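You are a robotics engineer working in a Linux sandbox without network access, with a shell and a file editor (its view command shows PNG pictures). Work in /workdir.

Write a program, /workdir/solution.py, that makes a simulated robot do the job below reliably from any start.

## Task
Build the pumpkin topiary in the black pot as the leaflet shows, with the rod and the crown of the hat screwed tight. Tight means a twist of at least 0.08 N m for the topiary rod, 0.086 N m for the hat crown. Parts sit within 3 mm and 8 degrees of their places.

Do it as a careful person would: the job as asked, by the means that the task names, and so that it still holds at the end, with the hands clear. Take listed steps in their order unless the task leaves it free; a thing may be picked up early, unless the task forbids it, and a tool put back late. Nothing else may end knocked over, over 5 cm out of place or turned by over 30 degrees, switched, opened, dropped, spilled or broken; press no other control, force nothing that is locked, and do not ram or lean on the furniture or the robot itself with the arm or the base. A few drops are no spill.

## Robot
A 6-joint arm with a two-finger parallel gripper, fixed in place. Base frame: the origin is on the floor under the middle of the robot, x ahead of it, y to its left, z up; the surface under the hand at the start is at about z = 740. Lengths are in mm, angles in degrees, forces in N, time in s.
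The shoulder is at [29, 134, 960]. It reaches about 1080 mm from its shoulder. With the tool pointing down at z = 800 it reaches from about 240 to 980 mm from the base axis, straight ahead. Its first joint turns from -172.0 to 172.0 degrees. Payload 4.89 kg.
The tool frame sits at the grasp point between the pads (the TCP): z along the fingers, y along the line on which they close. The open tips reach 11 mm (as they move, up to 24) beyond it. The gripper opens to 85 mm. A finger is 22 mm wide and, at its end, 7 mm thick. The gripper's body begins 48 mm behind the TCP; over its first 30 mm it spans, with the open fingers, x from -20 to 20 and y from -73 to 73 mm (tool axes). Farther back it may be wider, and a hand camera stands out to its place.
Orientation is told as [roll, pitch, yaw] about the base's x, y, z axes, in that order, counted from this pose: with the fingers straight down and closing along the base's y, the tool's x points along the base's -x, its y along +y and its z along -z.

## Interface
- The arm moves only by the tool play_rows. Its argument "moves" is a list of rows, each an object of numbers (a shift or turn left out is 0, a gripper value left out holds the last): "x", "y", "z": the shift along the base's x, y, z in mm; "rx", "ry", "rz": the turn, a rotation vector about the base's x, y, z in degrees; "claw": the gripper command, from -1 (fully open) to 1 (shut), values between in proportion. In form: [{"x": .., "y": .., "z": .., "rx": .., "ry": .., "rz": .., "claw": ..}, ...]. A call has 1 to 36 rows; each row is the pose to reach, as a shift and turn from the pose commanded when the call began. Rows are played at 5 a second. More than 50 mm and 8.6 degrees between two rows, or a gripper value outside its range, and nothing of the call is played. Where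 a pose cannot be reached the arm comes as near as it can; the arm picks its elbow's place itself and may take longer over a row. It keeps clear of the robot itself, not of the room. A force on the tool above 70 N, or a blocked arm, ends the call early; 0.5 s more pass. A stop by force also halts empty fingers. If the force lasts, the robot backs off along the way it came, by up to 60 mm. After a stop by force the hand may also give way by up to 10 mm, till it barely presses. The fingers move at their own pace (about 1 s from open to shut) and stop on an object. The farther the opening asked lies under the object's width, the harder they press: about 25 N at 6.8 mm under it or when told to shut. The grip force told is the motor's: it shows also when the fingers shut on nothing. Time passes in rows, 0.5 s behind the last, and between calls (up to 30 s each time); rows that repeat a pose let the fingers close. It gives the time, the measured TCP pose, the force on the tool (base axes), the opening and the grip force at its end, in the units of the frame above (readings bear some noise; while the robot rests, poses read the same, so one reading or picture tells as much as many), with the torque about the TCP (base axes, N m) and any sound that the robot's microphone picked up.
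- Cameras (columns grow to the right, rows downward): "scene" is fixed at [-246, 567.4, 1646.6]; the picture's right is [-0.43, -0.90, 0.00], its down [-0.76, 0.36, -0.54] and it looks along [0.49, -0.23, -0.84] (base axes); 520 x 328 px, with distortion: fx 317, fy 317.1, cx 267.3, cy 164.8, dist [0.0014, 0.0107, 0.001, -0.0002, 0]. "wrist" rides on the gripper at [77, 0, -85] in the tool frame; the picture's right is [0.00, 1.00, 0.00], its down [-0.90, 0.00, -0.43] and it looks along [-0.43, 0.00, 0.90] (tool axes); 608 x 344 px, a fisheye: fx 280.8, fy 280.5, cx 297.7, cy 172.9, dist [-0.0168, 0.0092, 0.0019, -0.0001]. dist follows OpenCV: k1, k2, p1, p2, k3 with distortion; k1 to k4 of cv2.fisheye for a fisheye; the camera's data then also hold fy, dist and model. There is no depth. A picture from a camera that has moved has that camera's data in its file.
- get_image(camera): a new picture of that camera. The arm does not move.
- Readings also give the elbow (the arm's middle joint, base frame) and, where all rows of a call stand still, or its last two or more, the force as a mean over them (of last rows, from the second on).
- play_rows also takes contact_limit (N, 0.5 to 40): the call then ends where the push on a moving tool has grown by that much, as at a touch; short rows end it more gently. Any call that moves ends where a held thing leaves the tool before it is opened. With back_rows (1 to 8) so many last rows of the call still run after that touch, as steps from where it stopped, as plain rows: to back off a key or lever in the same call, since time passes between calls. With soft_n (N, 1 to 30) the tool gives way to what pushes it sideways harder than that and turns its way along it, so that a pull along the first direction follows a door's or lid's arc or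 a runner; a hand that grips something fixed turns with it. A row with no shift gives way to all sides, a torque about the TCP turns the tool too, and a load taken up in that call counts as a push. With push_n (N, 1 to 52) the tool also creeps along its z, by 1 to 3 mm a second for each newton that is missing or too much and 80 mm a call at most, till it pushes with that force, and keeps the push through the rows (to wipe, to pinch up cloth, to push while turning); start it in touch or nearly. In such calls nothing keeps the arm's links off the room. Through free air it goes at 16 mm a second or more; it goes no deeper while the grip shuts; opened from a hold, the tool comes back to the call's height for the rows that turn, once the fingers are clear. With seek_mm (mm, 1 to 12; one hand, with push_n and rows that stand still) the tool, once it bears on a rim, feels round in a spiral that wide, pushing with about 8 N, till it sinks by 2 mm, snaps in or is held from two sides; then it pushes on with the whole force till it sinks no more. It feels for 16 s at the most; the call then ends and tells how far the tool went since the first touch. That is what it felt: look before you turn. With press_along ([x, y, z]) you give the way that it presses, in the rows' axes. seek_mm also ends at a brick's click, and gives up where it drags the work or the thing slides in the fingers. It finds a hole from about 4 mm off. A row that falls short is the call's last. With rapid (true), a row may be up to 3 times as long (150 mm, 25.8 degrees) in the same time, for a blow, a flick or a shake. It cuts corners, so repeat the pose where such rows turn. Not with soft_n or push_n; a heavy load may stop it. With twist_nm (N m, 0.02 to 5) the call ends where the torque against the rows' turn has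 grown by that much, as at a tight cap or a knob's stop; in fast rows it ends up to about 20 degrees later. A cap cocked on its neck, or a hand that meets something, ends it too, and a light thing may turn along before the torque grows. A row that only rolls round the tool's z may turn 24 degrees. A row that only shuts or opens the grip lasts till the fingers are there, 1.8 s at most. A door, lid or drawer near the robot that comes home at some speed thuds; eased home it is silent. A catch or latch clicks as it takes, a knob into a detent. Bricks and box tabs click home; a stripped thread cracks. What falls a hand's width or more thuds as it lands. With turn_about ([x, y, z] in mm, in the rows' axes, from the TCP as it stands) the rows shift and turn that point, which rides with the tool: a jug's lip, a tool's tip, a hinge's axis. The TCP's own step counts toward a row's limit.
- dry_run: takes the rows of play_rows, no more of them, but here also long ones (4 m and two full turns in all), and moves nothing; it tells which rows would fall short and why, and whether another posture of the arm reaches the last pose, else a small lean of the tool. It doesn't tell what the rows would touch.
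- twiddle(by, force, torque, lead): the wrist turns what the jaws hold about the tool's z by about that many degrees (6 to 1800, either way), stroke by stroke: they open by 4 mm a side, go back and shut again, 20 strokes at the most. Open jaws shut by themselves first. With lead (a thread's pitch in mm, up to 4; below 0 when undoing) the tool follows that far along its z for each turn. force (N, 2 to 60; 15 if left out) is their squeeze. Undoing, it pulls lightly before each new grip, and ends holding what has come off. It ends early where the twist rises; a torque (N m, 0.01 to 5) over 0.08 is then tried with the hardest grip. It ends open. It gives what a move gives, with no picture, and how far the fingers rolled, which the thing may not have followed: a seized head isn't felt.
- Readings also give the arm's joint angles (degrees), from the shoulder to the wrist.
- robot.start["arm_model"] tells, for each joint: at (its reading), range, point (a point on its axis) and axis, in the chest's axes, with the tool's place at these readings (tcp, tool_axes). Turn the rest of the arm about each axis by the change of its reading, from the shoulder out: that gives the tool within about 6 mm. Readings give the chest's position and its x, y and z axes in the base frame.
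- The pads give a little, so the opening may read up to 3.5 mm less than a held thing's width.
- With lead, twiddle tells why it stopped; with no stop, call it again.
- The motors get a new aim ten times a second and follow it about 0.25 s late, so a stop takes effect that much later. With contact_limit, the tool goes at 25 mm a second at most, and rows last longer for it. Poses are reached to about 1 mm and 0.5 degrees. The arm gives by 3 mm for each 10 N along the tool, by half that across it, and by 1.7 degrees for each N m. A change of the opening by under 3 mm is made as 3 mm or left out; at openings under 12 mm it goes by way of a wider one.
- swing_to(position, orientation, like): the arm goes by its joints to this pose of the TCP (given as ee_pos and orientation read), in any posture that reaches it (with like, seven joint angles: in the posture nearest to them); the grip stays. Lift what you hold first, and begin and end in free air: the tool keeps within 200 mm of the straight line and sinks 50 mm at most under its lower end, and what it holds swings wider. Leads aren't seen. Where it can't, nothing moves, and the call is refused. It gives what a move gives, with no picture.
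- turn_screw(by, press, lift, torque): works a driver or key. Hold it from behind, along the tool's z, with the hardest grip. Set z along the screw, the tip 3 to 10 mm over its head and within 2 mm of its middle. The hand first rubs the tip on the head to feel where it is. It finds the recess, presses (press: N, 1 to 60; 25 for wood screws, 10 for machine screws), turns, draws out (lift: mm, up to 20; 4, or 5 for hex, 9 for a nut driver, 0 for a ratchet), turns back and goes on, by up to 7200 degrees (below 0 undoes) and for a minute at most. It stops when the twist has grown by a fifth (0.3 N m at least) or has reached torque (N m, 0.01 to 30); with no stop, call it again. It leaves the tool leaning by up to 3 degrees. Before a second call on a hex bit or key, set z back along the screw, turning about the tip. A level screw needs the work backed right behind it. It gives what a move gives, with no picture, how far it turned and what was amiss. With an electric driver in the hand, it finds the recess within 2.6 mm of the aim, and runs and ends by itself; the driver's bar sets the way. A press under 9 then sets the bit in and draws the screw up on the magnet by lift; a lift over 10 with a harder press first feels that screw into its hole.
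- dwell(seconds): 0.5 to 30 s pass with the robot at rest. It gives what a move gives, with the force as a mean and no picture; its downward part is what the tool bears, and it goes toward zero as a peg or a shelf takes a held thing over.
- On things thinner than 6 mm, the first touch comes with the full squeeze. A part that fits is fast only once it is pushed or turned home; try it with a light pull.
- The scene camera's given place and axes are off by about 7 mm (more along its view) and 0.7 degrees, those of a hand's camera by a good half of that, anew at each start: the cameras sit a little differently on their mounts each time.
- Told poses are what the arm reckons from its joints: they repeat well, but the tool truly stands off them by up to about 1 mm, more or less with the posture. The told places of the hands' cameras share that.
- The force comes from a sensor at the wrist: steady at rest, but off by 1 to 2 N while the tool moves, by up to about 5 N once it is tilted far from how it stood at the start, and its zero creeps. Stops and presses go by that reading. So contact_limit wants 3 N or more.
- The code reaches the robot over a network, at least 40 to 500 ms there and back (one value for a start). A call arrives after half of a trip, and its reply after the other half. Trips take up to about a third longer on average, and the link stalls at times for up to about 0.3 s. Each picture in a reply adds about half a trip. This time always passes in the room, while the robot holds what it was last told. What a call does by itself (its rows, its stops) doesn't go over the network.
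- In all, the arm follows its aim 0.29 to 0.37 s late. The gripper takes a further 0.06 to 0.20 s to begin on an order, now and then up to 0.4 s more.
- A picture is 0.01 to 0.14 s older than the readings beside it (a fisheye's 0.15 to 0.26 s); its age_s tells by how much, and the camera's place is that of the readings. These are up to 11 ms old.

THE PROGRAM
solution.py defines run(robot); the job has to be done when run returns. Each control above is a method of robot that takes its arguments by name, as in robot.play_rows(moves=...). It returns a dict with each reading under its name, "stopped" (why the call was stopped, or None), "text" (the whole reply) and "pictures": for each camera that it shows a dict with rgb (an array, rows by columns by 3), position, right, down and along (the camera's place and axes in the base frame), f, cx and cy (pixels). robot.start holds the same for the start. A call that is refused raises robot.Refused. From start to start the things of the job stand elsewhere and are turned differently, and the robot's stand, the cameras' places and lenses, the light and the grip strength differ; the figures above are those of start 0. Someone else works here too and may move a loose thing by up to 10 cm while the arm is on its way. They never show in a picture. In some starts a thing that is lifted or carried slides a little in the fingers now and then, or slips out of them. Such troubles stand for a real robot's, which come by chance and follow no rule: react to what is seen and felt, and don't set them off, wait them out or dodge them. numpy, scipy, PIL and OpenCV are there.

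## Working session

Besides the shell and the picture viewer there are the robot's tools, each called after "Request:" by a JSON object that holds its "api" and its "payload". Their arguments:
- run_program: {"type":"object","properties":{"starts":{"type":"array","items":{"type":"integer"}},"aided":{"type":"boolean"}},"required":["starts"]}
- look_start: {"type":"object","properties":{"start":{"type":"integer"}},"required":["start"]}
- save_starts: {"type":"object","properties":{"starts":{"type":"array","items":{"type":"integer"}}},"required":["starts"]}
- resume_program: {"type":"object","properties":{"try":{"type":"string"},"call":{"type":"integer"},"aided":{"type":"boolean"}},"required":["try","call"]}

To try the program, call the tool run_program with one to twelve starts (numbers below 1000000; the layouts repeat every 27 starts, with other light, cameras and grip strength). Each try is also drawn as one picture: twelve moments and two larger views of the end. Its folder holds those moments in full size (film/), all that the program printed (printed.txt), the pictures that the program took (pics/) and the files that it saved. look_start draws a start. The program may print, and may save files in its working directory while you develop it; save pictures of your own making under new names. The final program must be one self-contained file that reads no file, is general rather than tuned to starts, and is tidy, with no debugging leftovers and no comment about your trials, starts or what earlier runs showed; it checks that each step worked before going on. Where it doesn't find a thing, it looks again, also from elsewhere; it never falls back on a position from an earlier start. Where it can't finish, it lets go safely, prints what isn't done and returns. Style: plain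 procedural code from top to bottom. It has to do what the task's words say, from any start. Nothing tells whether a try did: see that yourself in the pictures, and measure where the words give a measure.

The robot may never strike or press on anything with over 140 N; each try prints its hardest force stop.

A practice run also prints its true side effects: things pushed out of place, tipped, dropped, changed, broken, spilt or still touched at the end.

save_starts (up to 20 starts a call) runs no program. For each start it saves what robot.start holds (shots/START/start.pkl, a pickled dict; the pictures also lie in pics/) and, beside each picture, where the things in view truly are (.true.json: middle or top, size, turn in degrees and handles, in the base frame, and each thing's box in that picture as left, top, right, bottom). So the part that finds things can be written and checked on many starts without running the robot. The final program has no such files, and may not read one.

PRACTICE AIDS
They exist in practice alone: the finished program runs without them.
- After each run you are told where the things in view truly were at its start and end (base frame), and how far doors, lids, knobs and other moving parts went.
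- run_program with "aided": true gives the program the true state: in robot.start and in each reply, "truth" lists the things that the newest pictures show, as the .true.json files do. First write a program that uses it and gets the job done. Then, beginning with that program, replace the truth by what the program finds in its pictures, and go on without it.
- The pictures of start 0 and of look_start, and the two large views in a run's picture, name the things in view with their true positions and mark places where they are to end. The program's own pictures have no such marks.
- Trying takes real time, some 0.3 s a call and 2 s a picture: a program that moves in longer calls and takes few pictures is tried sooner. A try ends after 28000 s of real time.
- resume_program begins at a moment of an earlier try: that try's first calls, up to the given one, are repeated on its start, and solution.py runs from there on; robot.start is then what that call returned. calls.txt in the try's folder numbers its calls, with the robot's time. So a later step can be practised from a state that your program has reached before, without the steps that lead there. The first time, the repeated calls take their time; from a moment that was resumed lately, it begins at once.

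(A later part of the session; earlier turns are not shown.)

```bash
cd /workdir; ls; ls dev; cat dev/p1_motion.py
```

```text
dev
pics
runs
shots
solution.py
start0
collect.py
lib0.py
m1.png
m2.png
mont.py
p1_motion.py
v.py
"""Build the pumpkin topiary in the black pot, in the order of the leaflet.

Lengths are in mm, angles in degrees and forces in N, all in the base frame.
"""
import math

import cv2
import numpy as np
from scipy.optimize import least_squares
from scipy.spatial.transform import Rotation

UP = np.array([0.0, 0.0, 1.0])
HAND_DOWN = np.diag([-1.0, 1.0, -1.0])

# The arm: shoulder height on the first axis, link lengths, sideways offset of the wrist.
ARM_BASE = np.array([60.0, 0.0, 960.0])
UPPER_ARM, FOREARM, WRIST_SIDE, WRIST_LINK, HAND_LENGTH = 425.0, 392.2, 133.8, 99.9, 242.0
CAMERA_AT = np.array([77.0, 0.0, -85.0])
CAMERA_AXES = np.array([[0.0, -0.903, -0.430], [1.0, 0.0, 0.0], [0.0, -0.430, 0.903]])
FULL_OPEN = 85.0

# The parts: radius and length along their own axis.
SIZE = {'pot': (61.0, 80.0), 'rod': (7.0, 194.0), 'pick': (11.5, 60.0), 'crown': (16.0, 58.0),
        'collar': (28.0, 10.0), 'large': (30.0, 46.0), 'medium': (26.0, 40.0),
        'small': (22.0, 34.0), 'bead': (13.5, 18.0), 'brim': (28.5, 9.0)}
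BOARD_HALF = np.array([99.5, 129.5])
LEAFLET_HALF, LEAFLET_HEIGHT, LEAFLET_SLOPE = np.array([210.0, 97.0]), 265.0, 62.0

state = {}      # the robot, its last readings, the camera's calibration, the fixed furniture
things = {}     # name -> {'kind', 'pos' (middle), 'axis'} of every part as last seen


class Trouble(Exception):
    """A step did not work as planned."""


# ---------------------------------------------------------------- geometry

def unit(v):
    return np.asarray(v, float) / np.linalg.norm(v)


def turn(vector):
    return Rotation.from_rotvec(vector, degrees=True).as_matrix()


def turn_between(a, b):
    return Rotation.from_matrix(b @ a.T).as_rotvec(degrees=True)


def heading(angle):
    return np.array([math.cos(math.radians(angle)), math.sin(math.radians(angle)), 0.0])


def bearing(v):
    return math.degrees(math.atan2(v[1], v[0]))


def tilt_of(axis):
    return math.degrees(math.acos(np.clip(axis[2], -1, 1)))


def hand(yaw, lean=0.0):
    """Tool axes with the jaws level; a lean below zero puts the camera on the low side."""
    ahead, side = heading(yaw), heading(yaw + 90)
    c, s = math.cos(math.radians(lean)), math.sin(math.radians(lean))
    return np.column_stack([-ahead * c + UP * s, side, -ahead * s - UP * c])


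# ---------------------------------------------------------------- arm model

def joints_for(p, R):
    """The six joint angles of the elbow-up posture, or None if out of reach."""
    z = R[:, 2]
    wrist = p - HAND_LENGTH * z - ARM_BASE
    radius = math.hypot(wrist[0], wrist[1])
    if radius < WRIST_SIDE + 20:
        return None
    q1 = bearing(wrist) - math.degrees(math.asin(WRIST_SIDE / radius))
    ahead, side = heading(q1), heading(q1 + 90)
    link = np.cross(z, side)
    sine = np.linalg.norm(link)
    if sine < 0.05:
        return None
    link /= sine
    u, v = (wrist - WRIST_LINK * link) @ ahead, wrist[2] - WRIST_LINK * link[2]
    bend = (u * u + v * v - UPPER_ARM ** 2 - FOREARM ** 2) / (2 * UPPER_ARM * FOREARM)
    if abs(bend) > 1:
        return None
    q3 = math.acos(bend)
    q2 = math.atan2(u, v) - math.atan2(FOREARM * math.sin(q3), UPPER_ARM + FOREARM * bend)
    q4 = (math.degrees(q2 + q3 - math.atan2(link @ ahead, link[2])) + 170) % 360 - 80
    q5, q6 = math.atan2(sine, z @ side), math.atan2(R[:, 1] @ link, -R[:, 0] @ link)
    return np.array([q1, math.degrees(q2), math.degrees(q3), q4, math.degrees(q5), math.degrees(q6)])


def arm_at(q):
    """The tool's pose at these joint angles, and balls (x, y, z, radius) round wrist and forearm."""
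    q2, q3, q4, q5, q6 = np.radians(q[1:])
    ahead, side = heading(q[0]), heading(q[0] + 90)
    upper, fore, link = (ahead * math.sin(a) + UP * math.cos(a)
                         for a in (q2, q2 + q3, q2 + q3 - q4 + math.pi / 2))
    end = ARM_BASE + UPPER_ARM * upper + FOREARM * fore
    corner = end + WRIST_SIDE * side
    wrist = corner + WRIST_LINK * link
    z = side * math.cos(q5) + np.cross(side, link) * math.sin(q5)
    x = -link * math.cos(q6) - np.cross(z, link) * math.sin(q6)
    centres = [wrist, wrist - 30 * z, corner, corner - 30 * link, end + 67 * side, end, end - 20 * side,
               end - 70 * fore, end - 140 * fore, end - 210 * fore]
    return wrist + HAND_LENGTH * z, np.column_stack([x, np.cross(z, x), z]), np.c_[centres, np.full(10, 62.0)]


def posture_ok(q):
    """Within the joints' ranges, away from singular postures, the elbow clear of the stand."""
    return (q is not None and abs(q[0]) < 160 and max(-16, -15 + (q[0] - 65) / 3) < q[1] < 105
            and 14 < q[2] < 154 and -60 < q[3] < 262 and 18 < q[4] < 162 and abs(q[5]) < 168)


def tip_reach(width):
    """How far the finger tips stand beyond the TCP at this opening."""
    return 11 + 0.93 * (math.sqrt(57.15 ** 2 - (37.6 - (FULL_OPEN - width) / 2) ** 2) - 43.0)


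def hand_balls(width):
    """Balls (x, y, z, radius) that cover the hand, in tool axes; those far back hold a margin."""
    tip, balls = tip_reach(width), []
    for s in (-1, 1):
        for x in (-11, 0, 11):
            balls += [(x, s * (width / 2 + y), tip - z, 0) for y in (0, 7) for z in (0, 8)]
            balls += [(x * 0.65, s * (width / 2 + 4), tip - z, 5) for z in (18, 28)]
        balls += [(0, s * (width / 2 + 11), tip - 44, 16), (0, s * (width / 4 + 40), -48, 20),
                  (0, s * 56, -74, 22), (0, s * 20, -72, 24), (-52, s * 14, -90, 8)]
    balls += [(0, 0, z, 46) for z in (-122, -160, -198)]
    return np.array(balls + [(-38, 0, -107, 25), (83, 0, -103, 24), (55, 0, -118, 16)], float)


# ---------------------------------------------------------------- free space

def in_frame(points, place):
    """Level coordinates of points in the frame (x, y, yaw) of a board or of the leaflet."""
    return (points[..., :2] - place[:2]) @ np.column_stack([heading(place[2])[:2], heading(place[2] + 90)[:2]])


def outside(a, b):
    """Signed distance from a corner, given the signed distances from its two faces."""
    return np.hypot(np.maximum(a, 0), np.maximum(b, 0)) + np.minimum(np.maximum(a, b), 0)


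def distance(points, skip=()):
    """Distance of points from the nearest known thing but the skipped ones."""
    height = points[..., 2] - state['table']
    gap = height.copy()
    for board in state['boards'].values():
        gap = np.minimum(gap, outside((np.abs(in_frame(points, board)) - BOARD_HALF).max(-1) - 1, height - board[3]))
    if state['leaflet'] is not None:
        local, slope = in_frame(points, state['leaflet']), math.radians(LEAFLET_SLOPE)
        face = height * math.cos(slope) - (local[..., 1] + LEAFLET_HALF[1]) * math.sin(slope)
        sides = np.maximum(np.abs(local[..., 0]) - LEAFLET_HALF[0], np.abs(local[..., 1]) - LEAFLET_HALF[1])
        gap = np.minimum(gap, np.maximum(outside(sides, height - LEAFLET_HEIGHT), face) - 10)
    for name, thing in things.items():
        if name not in skip:
            radius, length = SIZE[thing['kind']]
            offset = points - thing['pos']
            along = offset @ thing['axis']
            across = np.sqrt(np.maximum((offset * offset).sum(-1) - along * along, 0))
            gap = np.minimum(gap, outside(across - radius, np.abs(along) - length / 2) - 1.5)
    return gap


def load_balls(load):
    """Balls that cover a held part, in tool axes."""
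    radius, length = SIZE[load['kind']]
    if length < 2 * radius:
        spokes = np.linalg.svd(load['axis'][None])[2][1:]
        centres = [load['pos'] + (radius - length / 2) * heading(a)[:2] @ spokes for a in range(0, 360, 45)]
        return np.c_[centres, np.full(8, length / 2)]
    steps = np.linspace(radius - length / 2, length / 2 - radius, math.ceil(length / 20))
    return np.c_[load['pos'] + steps[:, None] * load['axis'], np.full(len(steps), radius)]


def clearances(poses, width, load=None, skip=()):
    """For each pose the least gap between the arm, with its load, and the room; -inf if unreachable."""
    balls = hand_balls(width) if load is None else np.vstack([hand_balls(width), load_balls(load)])
    gaps = np.full(len(poses), -np.inf)
    reached, bodies = [], []
    for i, (p, R) in enumerate(poses):
        q = joints_for(p, R)
        if posture_ok(q):
            reached.append(i)
            bodies.append(np.vstack([np.c_[p + balls[:, :3] @ R.T, balls[:, 3]], arm_at(q)[2]]))
    if reached:
        bodies = np.array(bodies)
        gaps[reached] = (distance(bodies[..., :3], skip) - bodies[..., 3]).min(1)
    return gaps


def support_under(point):
    """Height of the table or board under a point."""
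    tops = [b[3] for b in state['boards'].values() if (np.abs(in_frame(point, b)) < BOARD_HALF).all()]
    return state['table'] + max(tops, default=0.0)


# ---------------------------------------------------------------- moving

def take_readings(reply):
    state['reply'] = reply
    state['p'] = np.array(reply['ee_pos'], float)
    state['R'] = Rotation.from_euler('xyz', reply['orientation'], degrees=True).as_matrix() @ HAND_DOWN
    state['width'] = reply['grip_width']
    state['aim'] = (state['p'], state['R'])
    return reply


def rows_for(poses):
    p0, R0 = state['aim']
    return [dict(zip(('x', 'y', 'z', 'rx', 'ry', 'rz'), np.r_[p - p0, turn_between(R0, R)].tolist()),
                 claw=state['claw']) for p, R in poses]


def play(poses, **limits):
    """Play the poses as rows. Returns True if a touch or twist limit ended them early."""
    for first in range(0, len(poses), 22):
        part = poses[first:first + 22]
        start = state['aim'][0]
        reply = take_readings(state['robot'].play_rows(moves=rows_for(part), **limits))
        p, R = part[-1]
        if reply['stopped']:
            if limits and 'as was asked' in reply['stopped']:
                if 'contact_limit' in limits and np.linalg.norm(p - start) > 0.1:
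                    line = unit(p - start)
                    state['aim'] = (start + line * ((state['p'] - start) @ line), R)
                return True
            raise Trouble(reply['stopped'])
        if 'out of reach' in reply['text']:
            raise Trouble('the arm fell short of a pose')
        if 'push_n' not in limits:
            blend = 0.4 if np.linalg.norm(state['p'] - p) < 4 else 1.0
            state['aim'] = (p + blend * (state['p'] - p), turn(blend * turn_between(R, state['R'])) @ R)
    return False


def line(start, end, step=35.0):
    shift, swing = end[0] - start[0], turn_between(start[1], end[1])
    count = max(1, math.ceil(np.linalg.norm(shift) / step), math.ceil(np.linalg.norm(swing) / 7))
    return [(start[0] + shift * f, turn(swing * f) @ start[1]) for f in np.arange(1, count + 1) / count]


def go(p, R=None, step=20.0, settle=1, **limits):
    """Move along a straight line."""
    end = (np.asarray(p, float), state['aim'][1] if R is None else R)
    return play(line(state['aim'], end, step) + [end] * settle, **limits)


def shift(offset, **options):
    return go(state['aim'][0] + offset, **options)


def set_jaws(width):
    state['claw'] = float(np.clip(1 - 2 * width / FULL_OPEN, -1, 1))
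    play([state['aim']] * 3)


def arc(start, end):
    """Poses from start to end that turn the joints evenly, at an evenly changing height."""
    qa, qb = joints_for(*start), joints_for(*end)
    if qa is None or qb is None:
        return None
    count = max(1, math.ceil(np.abs(qb - qa).max() / 6.5), math.ceil(np.linalg.norm(end[0] - start[0]) / 30))
    while True:
        poses = [start]
        for f in np.arange(1, count + 1) / count:
            p, R, _ = arm_at(qa + f * (qb - qa))
            poses.append((np.r_[p[:2], start[0][2] + f * (end[0][2] - start[0][2])], R))
        if all(np.linalg.norm(b[0] - a[0]) < 42 and np.linalg.norm(turn_between(a[1], b[1])) < 7.8
               for a, b in zip(poses, poses[1:])):
            return poses[1:]
        count += 1 + count // 5


def raised(pose, height, drawn_in):
    """The pose lifted to a height and, if asked, drawn to a radius that is easy for the arm."""
    p = np.r_[pose[0][:2], max(height, pose[0][2])]
    if drawn_in:
        spoke = (p - ARM_BASE) * [1, 1, 0]
        p += unit(spoke) * np.clip(np.linalg.norm(spoke), 560, 700) - spoke
    return p, pose[1]


def route(start, end, width, load):
    """The lowest clear way between two poses, or None."""
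    slack = np.minimum(clearances([start, end], width, load), 3.0) - 0.5
    for drawn_in in (False, True):
        for rise in (0, 110, 170, 230, 290, 340, 390):
            a, b = (raised(pose, state['table'] + rise, drawn_in) for pose in (start, end))
            across = arc(a, b)
            if across is None:
                continue
            up, down = line(start, a, 25), line(b, end, 25)
            gaps = np.split(clearances(up + across + down, width, load), [len(up), len(up) + len(across)])
            reach = np.array([min(np.linalg.norm(p - start[0]), np.linalg.norm(p - end[0])) for p, _ in across])
            if ((gaps[0] >= slack[0]).all() and (gaps[2] >= slack[1]).all()
                    and (gaps[1] >= np.minimum(slack.min() + reach / 4, 22)).all()):
                return up + across + down
    return None


def travel(p, R):
    """Take the hand, with whatever it holds, to a pose in free air."""
    poses = route(state['aim'], (p, R), state['width'], state['load'])
    if poses is None:
        raise Trouble('no clear way for the arm')
    play(poses + [(p, R)] * 2)


def effort(p, R):
    """A measure of how far the joints have to turn to reach a pose."""
    return np.abs(joints_for(p, R) - joints_for(*state['aim'])) @ [1.0, 1.0, 1.0, 0.6, 0.6, 0.3]


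# ---------------------------------------------------------------- viewpoints

def open_sight(u, v):
    """Whether pixels of the wrist camera show the room rather than the open fingers or the lens's rim."""
    side = np.abs(u - 300)
    return ((v > 2) & (np.hypot(u - 298, v - 173) < 292)
            & ((v < 198) | ((side < 70) & (v < 315)) | ((side > 130) & (v < 198 + (side - 130) * 0.75))))


def viewpoints(target, count, skip=(), avoid=()):
    """Clear poses from which the wrist camera sees a point from well spread directions."""
    options = []
    for slant, reach, cost in ((34, 235, 0), (24, 290, 25), (18, 380, 50)):
        for around in range(0, 360, 20):
            eye = target + reach * (heading(around) * math.sin(math.radians(slant)) + UP * math.cos(math.radians(slant)))
            sight = target + np.linspace(0.12, 1, 12)[:, None] * (eye - target)
            if distance(sight, skip).min() < 12:
                continue
            for swing, lean, extra in ((0, 0, 0), (50, 0, 12), (-50, 0, 12), (0, -15, 20), (55, -15, 30), (-55, -15, 30)):
                R = hand(around + 180 + swing, lean)
                x, y, z = (target - eye) @ R @ CAMERA_AXES
                if -0.38 < y / z < (0.3 if swing == 0 and state['load'] is None else -0.02) and abs(x / z) < 0.8:
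                    options.append((eye - R @ CAMERA_AT, R, around, cost + extra))
    gaps = clearances([o[:2] for o in options], state['width'], state['load'])
    options = [o for o, gap in zip(options, gaps) if gap > 14]
    costs = np.array([o[3] + 0.1 * effort(*o[:2]) for o in options])
    chosen, taken = [], list(avoid)
    while options and len(chosen) < count:
        spread = [min([abs((o[2] - a + 180) % 360 - 180) for a in taken] + [120]) for o in options]
        best = options[int(np.argmax(spread - costs))]
        if best[2] in taken:
            break
        chosen.append(best)
        taken.append(best[2])
    sense = 1 if joints_for(*state['aim'])[5] < 0 else -1
    return sorted((o[:3] for o in chosen), key=lambda o: sense * joints_for(*o[:2])[5])
```

```bash
cd /workdir; cat dev/collect.py; cat dev/mont.py; ls runs; ls runs/014_start0; ls shots/0 shots/0/pics; cat shots/0/pics/*scene*.true.json | head -c 5000
```

```text
import pickle
KIND={'topiary pot':'pot','leaf collar':'collar','large bored pumpkin':'large','spacer bead':'bead','medium bored pumpkin':'medium','small bored pumpkin':'small','hat brim':'brim','candy corn pick':'pick','topiary rod':'rod','hat crown':'crown'}
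def run(robot):
    state.update(robot=robot,claw=-1.0,load=None,table=740.0,boards={},leaflet=None); take_readings(robot.start)
    log=[]
    def snap(tag):
        r=robot.get_image(camera='wrist'); log.append(dict(tag=tag,pic=r['pictures']['wrist'],truth=r['truth'],p=state['p'],R=state['R'])); return r
    T=list(robot.start['truth']); pot=np.array([t for t in T if 'pot' in t['name']][0]['centre']); az=bearing(pot-ARM_BASE)
    go([state['p'][0],state['p'][1],1100])
    for d in (-50,-25,0,25,50):
        e=(ARM_BASE+heading(az+d)*600+UP*140,hand(az+d,18)); play(arc(state['aim'],e)+[e]*2); T+=snap('survey')['truth']
    seen=[]
    for t in T:
        if (t['name'],t['centre']) in seen: continue
        seen.append((t['name'],t['centre'])); c=np.array(t['centre'])
        if t['name'] in KIND:
            k=KIND[t['name']]; things[k+str(len(seen))]=dict(kind=k,pos=c,axis=UP)
        elif 'board' in t['name']: state['boards'][t['name']]=np.r_[c[:2],t['yaw'],t['size'][2]]
        else: state['leaflet']=np.r_[c[:2],t['yaw']]
    if state['leaflet'] is None:
        e=(ARM_BASE+heading(az)*600+UP*140,hand(az,-12)); play(arc(state['aim'],e)+[e]*2)
        for t in snap('leaf')['truth']:
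            if 'leaflet' in t['name']: state['leaflet']=np.r_[t['centre'][:2],t['yaw']]
    try:
      for n,t in sorted(things.items(),key=lambda x:(x[1]['kind']!='pot',bearing(x[1]['pos']-ARM_BASE))):
        c=t['pos']+UP*{'pot':40,'rod':60}.get(t['kind'],0)
        V=viewpoints(c,4 if t['kind'] in('pot','medium') else 3,skip=(n,))
        if len(V)<3: print(n,len(V))
        for p,R,a in V:
            try: travel(p,R)
            except Trouble as e: print(n,e); continue
            snap(n)
        if t['kind']=='pot':
            for yaw,lean in ((az,40),(az+90,-30),(az-90,-30)):
                R=hand(yaw,lean); p=c-R@CAMERA_AXES[:,2]*190-R@CAMERA_AT
                try: travel(p,R); snap(n)
                except Trouble as e: print(n,e)
    finally:
        pickle.dump(dict(log=log,things=things,boards=state['boards'],leaflet=state['leaflet'],start={k:v for k,v in robot.start.items()}),open('data.pkl','wb'))
import cv2, numpy as np, sys
def montage(files, out, cols=3, scale=1.0, labels=None):
    ims=[cv2.imread(f) if isinstance(f,str) else f for f in files]
    ims=[cv2.resize(i,None,fx=scale,fy=scale,interpolation=cv2.INTER_CUBIC) if scale!=1 else i.copy() for i in ims]
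    h=max(i.shape[0] for i in ims); w=max(i.shape[1] for i in ims)
    rows=(len(ims)+cols-1)//cols
    M=np.zeros((rows*h,cols*w,3),np.uint8)
    for k,i in enumerate(ims):
        if labels: cv2.putText(i,str(labels[k]),(3,14),0,0.5,(0,255,255),1)
        M[k//cols*h:k//cols*h+i.shape[0],k%cols*w:k%cols*w+i.shape[1]]=i
    cv2.imwrite(out,M)
002_start1
004_start8
005_start8
006_start8
007_start8
008_start8
009_start0
009_start8
010_start8
011_start8
012_start8
013_start0
013_start1
013_start2
013_start3
013_start4
013_start6
014_start0
014_start10
calls.txt
data.pkl
film
film.png
pics
printed.txt
solution.py
shots/0:
pics
start.pkl

shots/0/pics:
000_scene.json
000_scene.png
000_scene.true.json
000_wrist.json
000_wrist.png
000_wrist.true.json
{"time_s": 0.0, "things": [{"name": "topiary pot", "centre": [356.0, 412.0, 780.0], "size": [121.0, 122.0, 80.0], "yaw": -150.0, "tilt": 0, "foot_top_z": [740.0, 820.0], "box": [212, 128, 251, 167]}, {"name": "leaf collar", "centre": [244.0, 654.0, 753.0], "size": [56.0, 56.0, 10.0], "yaw": -70.0, "tilt": 16, "foot_top_z": [737.0, 768.0], "box": [165, 200, 183, 218]}, {"name": "large bored pumpkin", "centre": [13.0, 546.0, 775.0], "size": [60.0, 60.0, 46.0], "yaw": -150.0, "tilt": 0, "foot_top_z": [752.0, 798.0], "box": [224, 249, 245, 272]}, {"name": "spacer bead", "centre": [19.0, 633.0, 749.0], "size": [27.0, 27.0, 18.0], "yaw": -40.0, "tilt": 0, "foot_top_z": [740.0, 758.0], "box": [200, 270, 210, 281]}, {"name": "medium bored pumpkin", "centre": [177.0, 520.0, 772.0], "size": [52.0, 52.0, 40.0], "yaw": 122.0, "tilt": 0, "foot_top_z": [752.0, 792.0], "box": [213, 198, 230, 217]}, {"name": "spacer bead", "centre": [191.0, 407.0, 749.0], "size": [27.0, 27.0, 18.0], "yaw": -22.0, "tilt": 180, "foot_top_z": [740.0, 758.0], "box":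 [250, 189, 259, 198]}, {"name": "small bored pumpkin", "centre": [493.0, 200.0, 783.0], "size": [44.0, 44.0, 34.0], "yaw": -45.0, "tilt": 0, "foot_top_z": [766.0, 800.0], "box": [266, 95, 278, 107]}, {"name": "hat brim", "centre": [156.0, 718.0, 754.0], "size": [57.0, 57.0, 9.0], "yaw": -144.0, "tilt": 20, "foot_top_z": [740.0, 767.0], "box": [151, 233, 170, 254]}, {"name": "candy corn pick", "centre": [582.0, 65.0, 751.0], "size": [23.0, 23.0, 60.0], "yaw": -66.0, "tilt": 104, "foot_top_z": [731.0, 772.0], "box": [286, 76, 297, 82]}, {"name": "candy corn pick", "centre": [358.0, 49.0, 751.0], "size": [23.0, 23.0, 60.0], "yaw": -29.0, "tilt": 104, "foot_top_z": [729.0, 774.0], "box": [317, 115, 332, 124]}, {"name": "topiary rod", "centre": [617.0, 190.0, 841.0], "size": [14.0, 14.0, 194.0], "yaw": -45.0, "tilt": 0, "foot_top_z": [744.0, 938.0], "box": [258, 44, 262, 84]}, {"name": "hat crown", "centre": [433.0, 139.0, 795.0], "size": [32.0, 32.0, 58.0], "yaw": -45.0, "tilt": 0, "foot_top_z": [766.0, 824.0], "box": [289, 98, 298, 113]}, {"name": "topiary fittings board", "centre": [525.0, 167.0, 753.0], "size": [199.0, 259.0, 26.0], "yaw": -45.0, "tilt": 0, "foot_top_z": [740.0, 766.0], "box": [235, 71, 316, 129]}]}
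```

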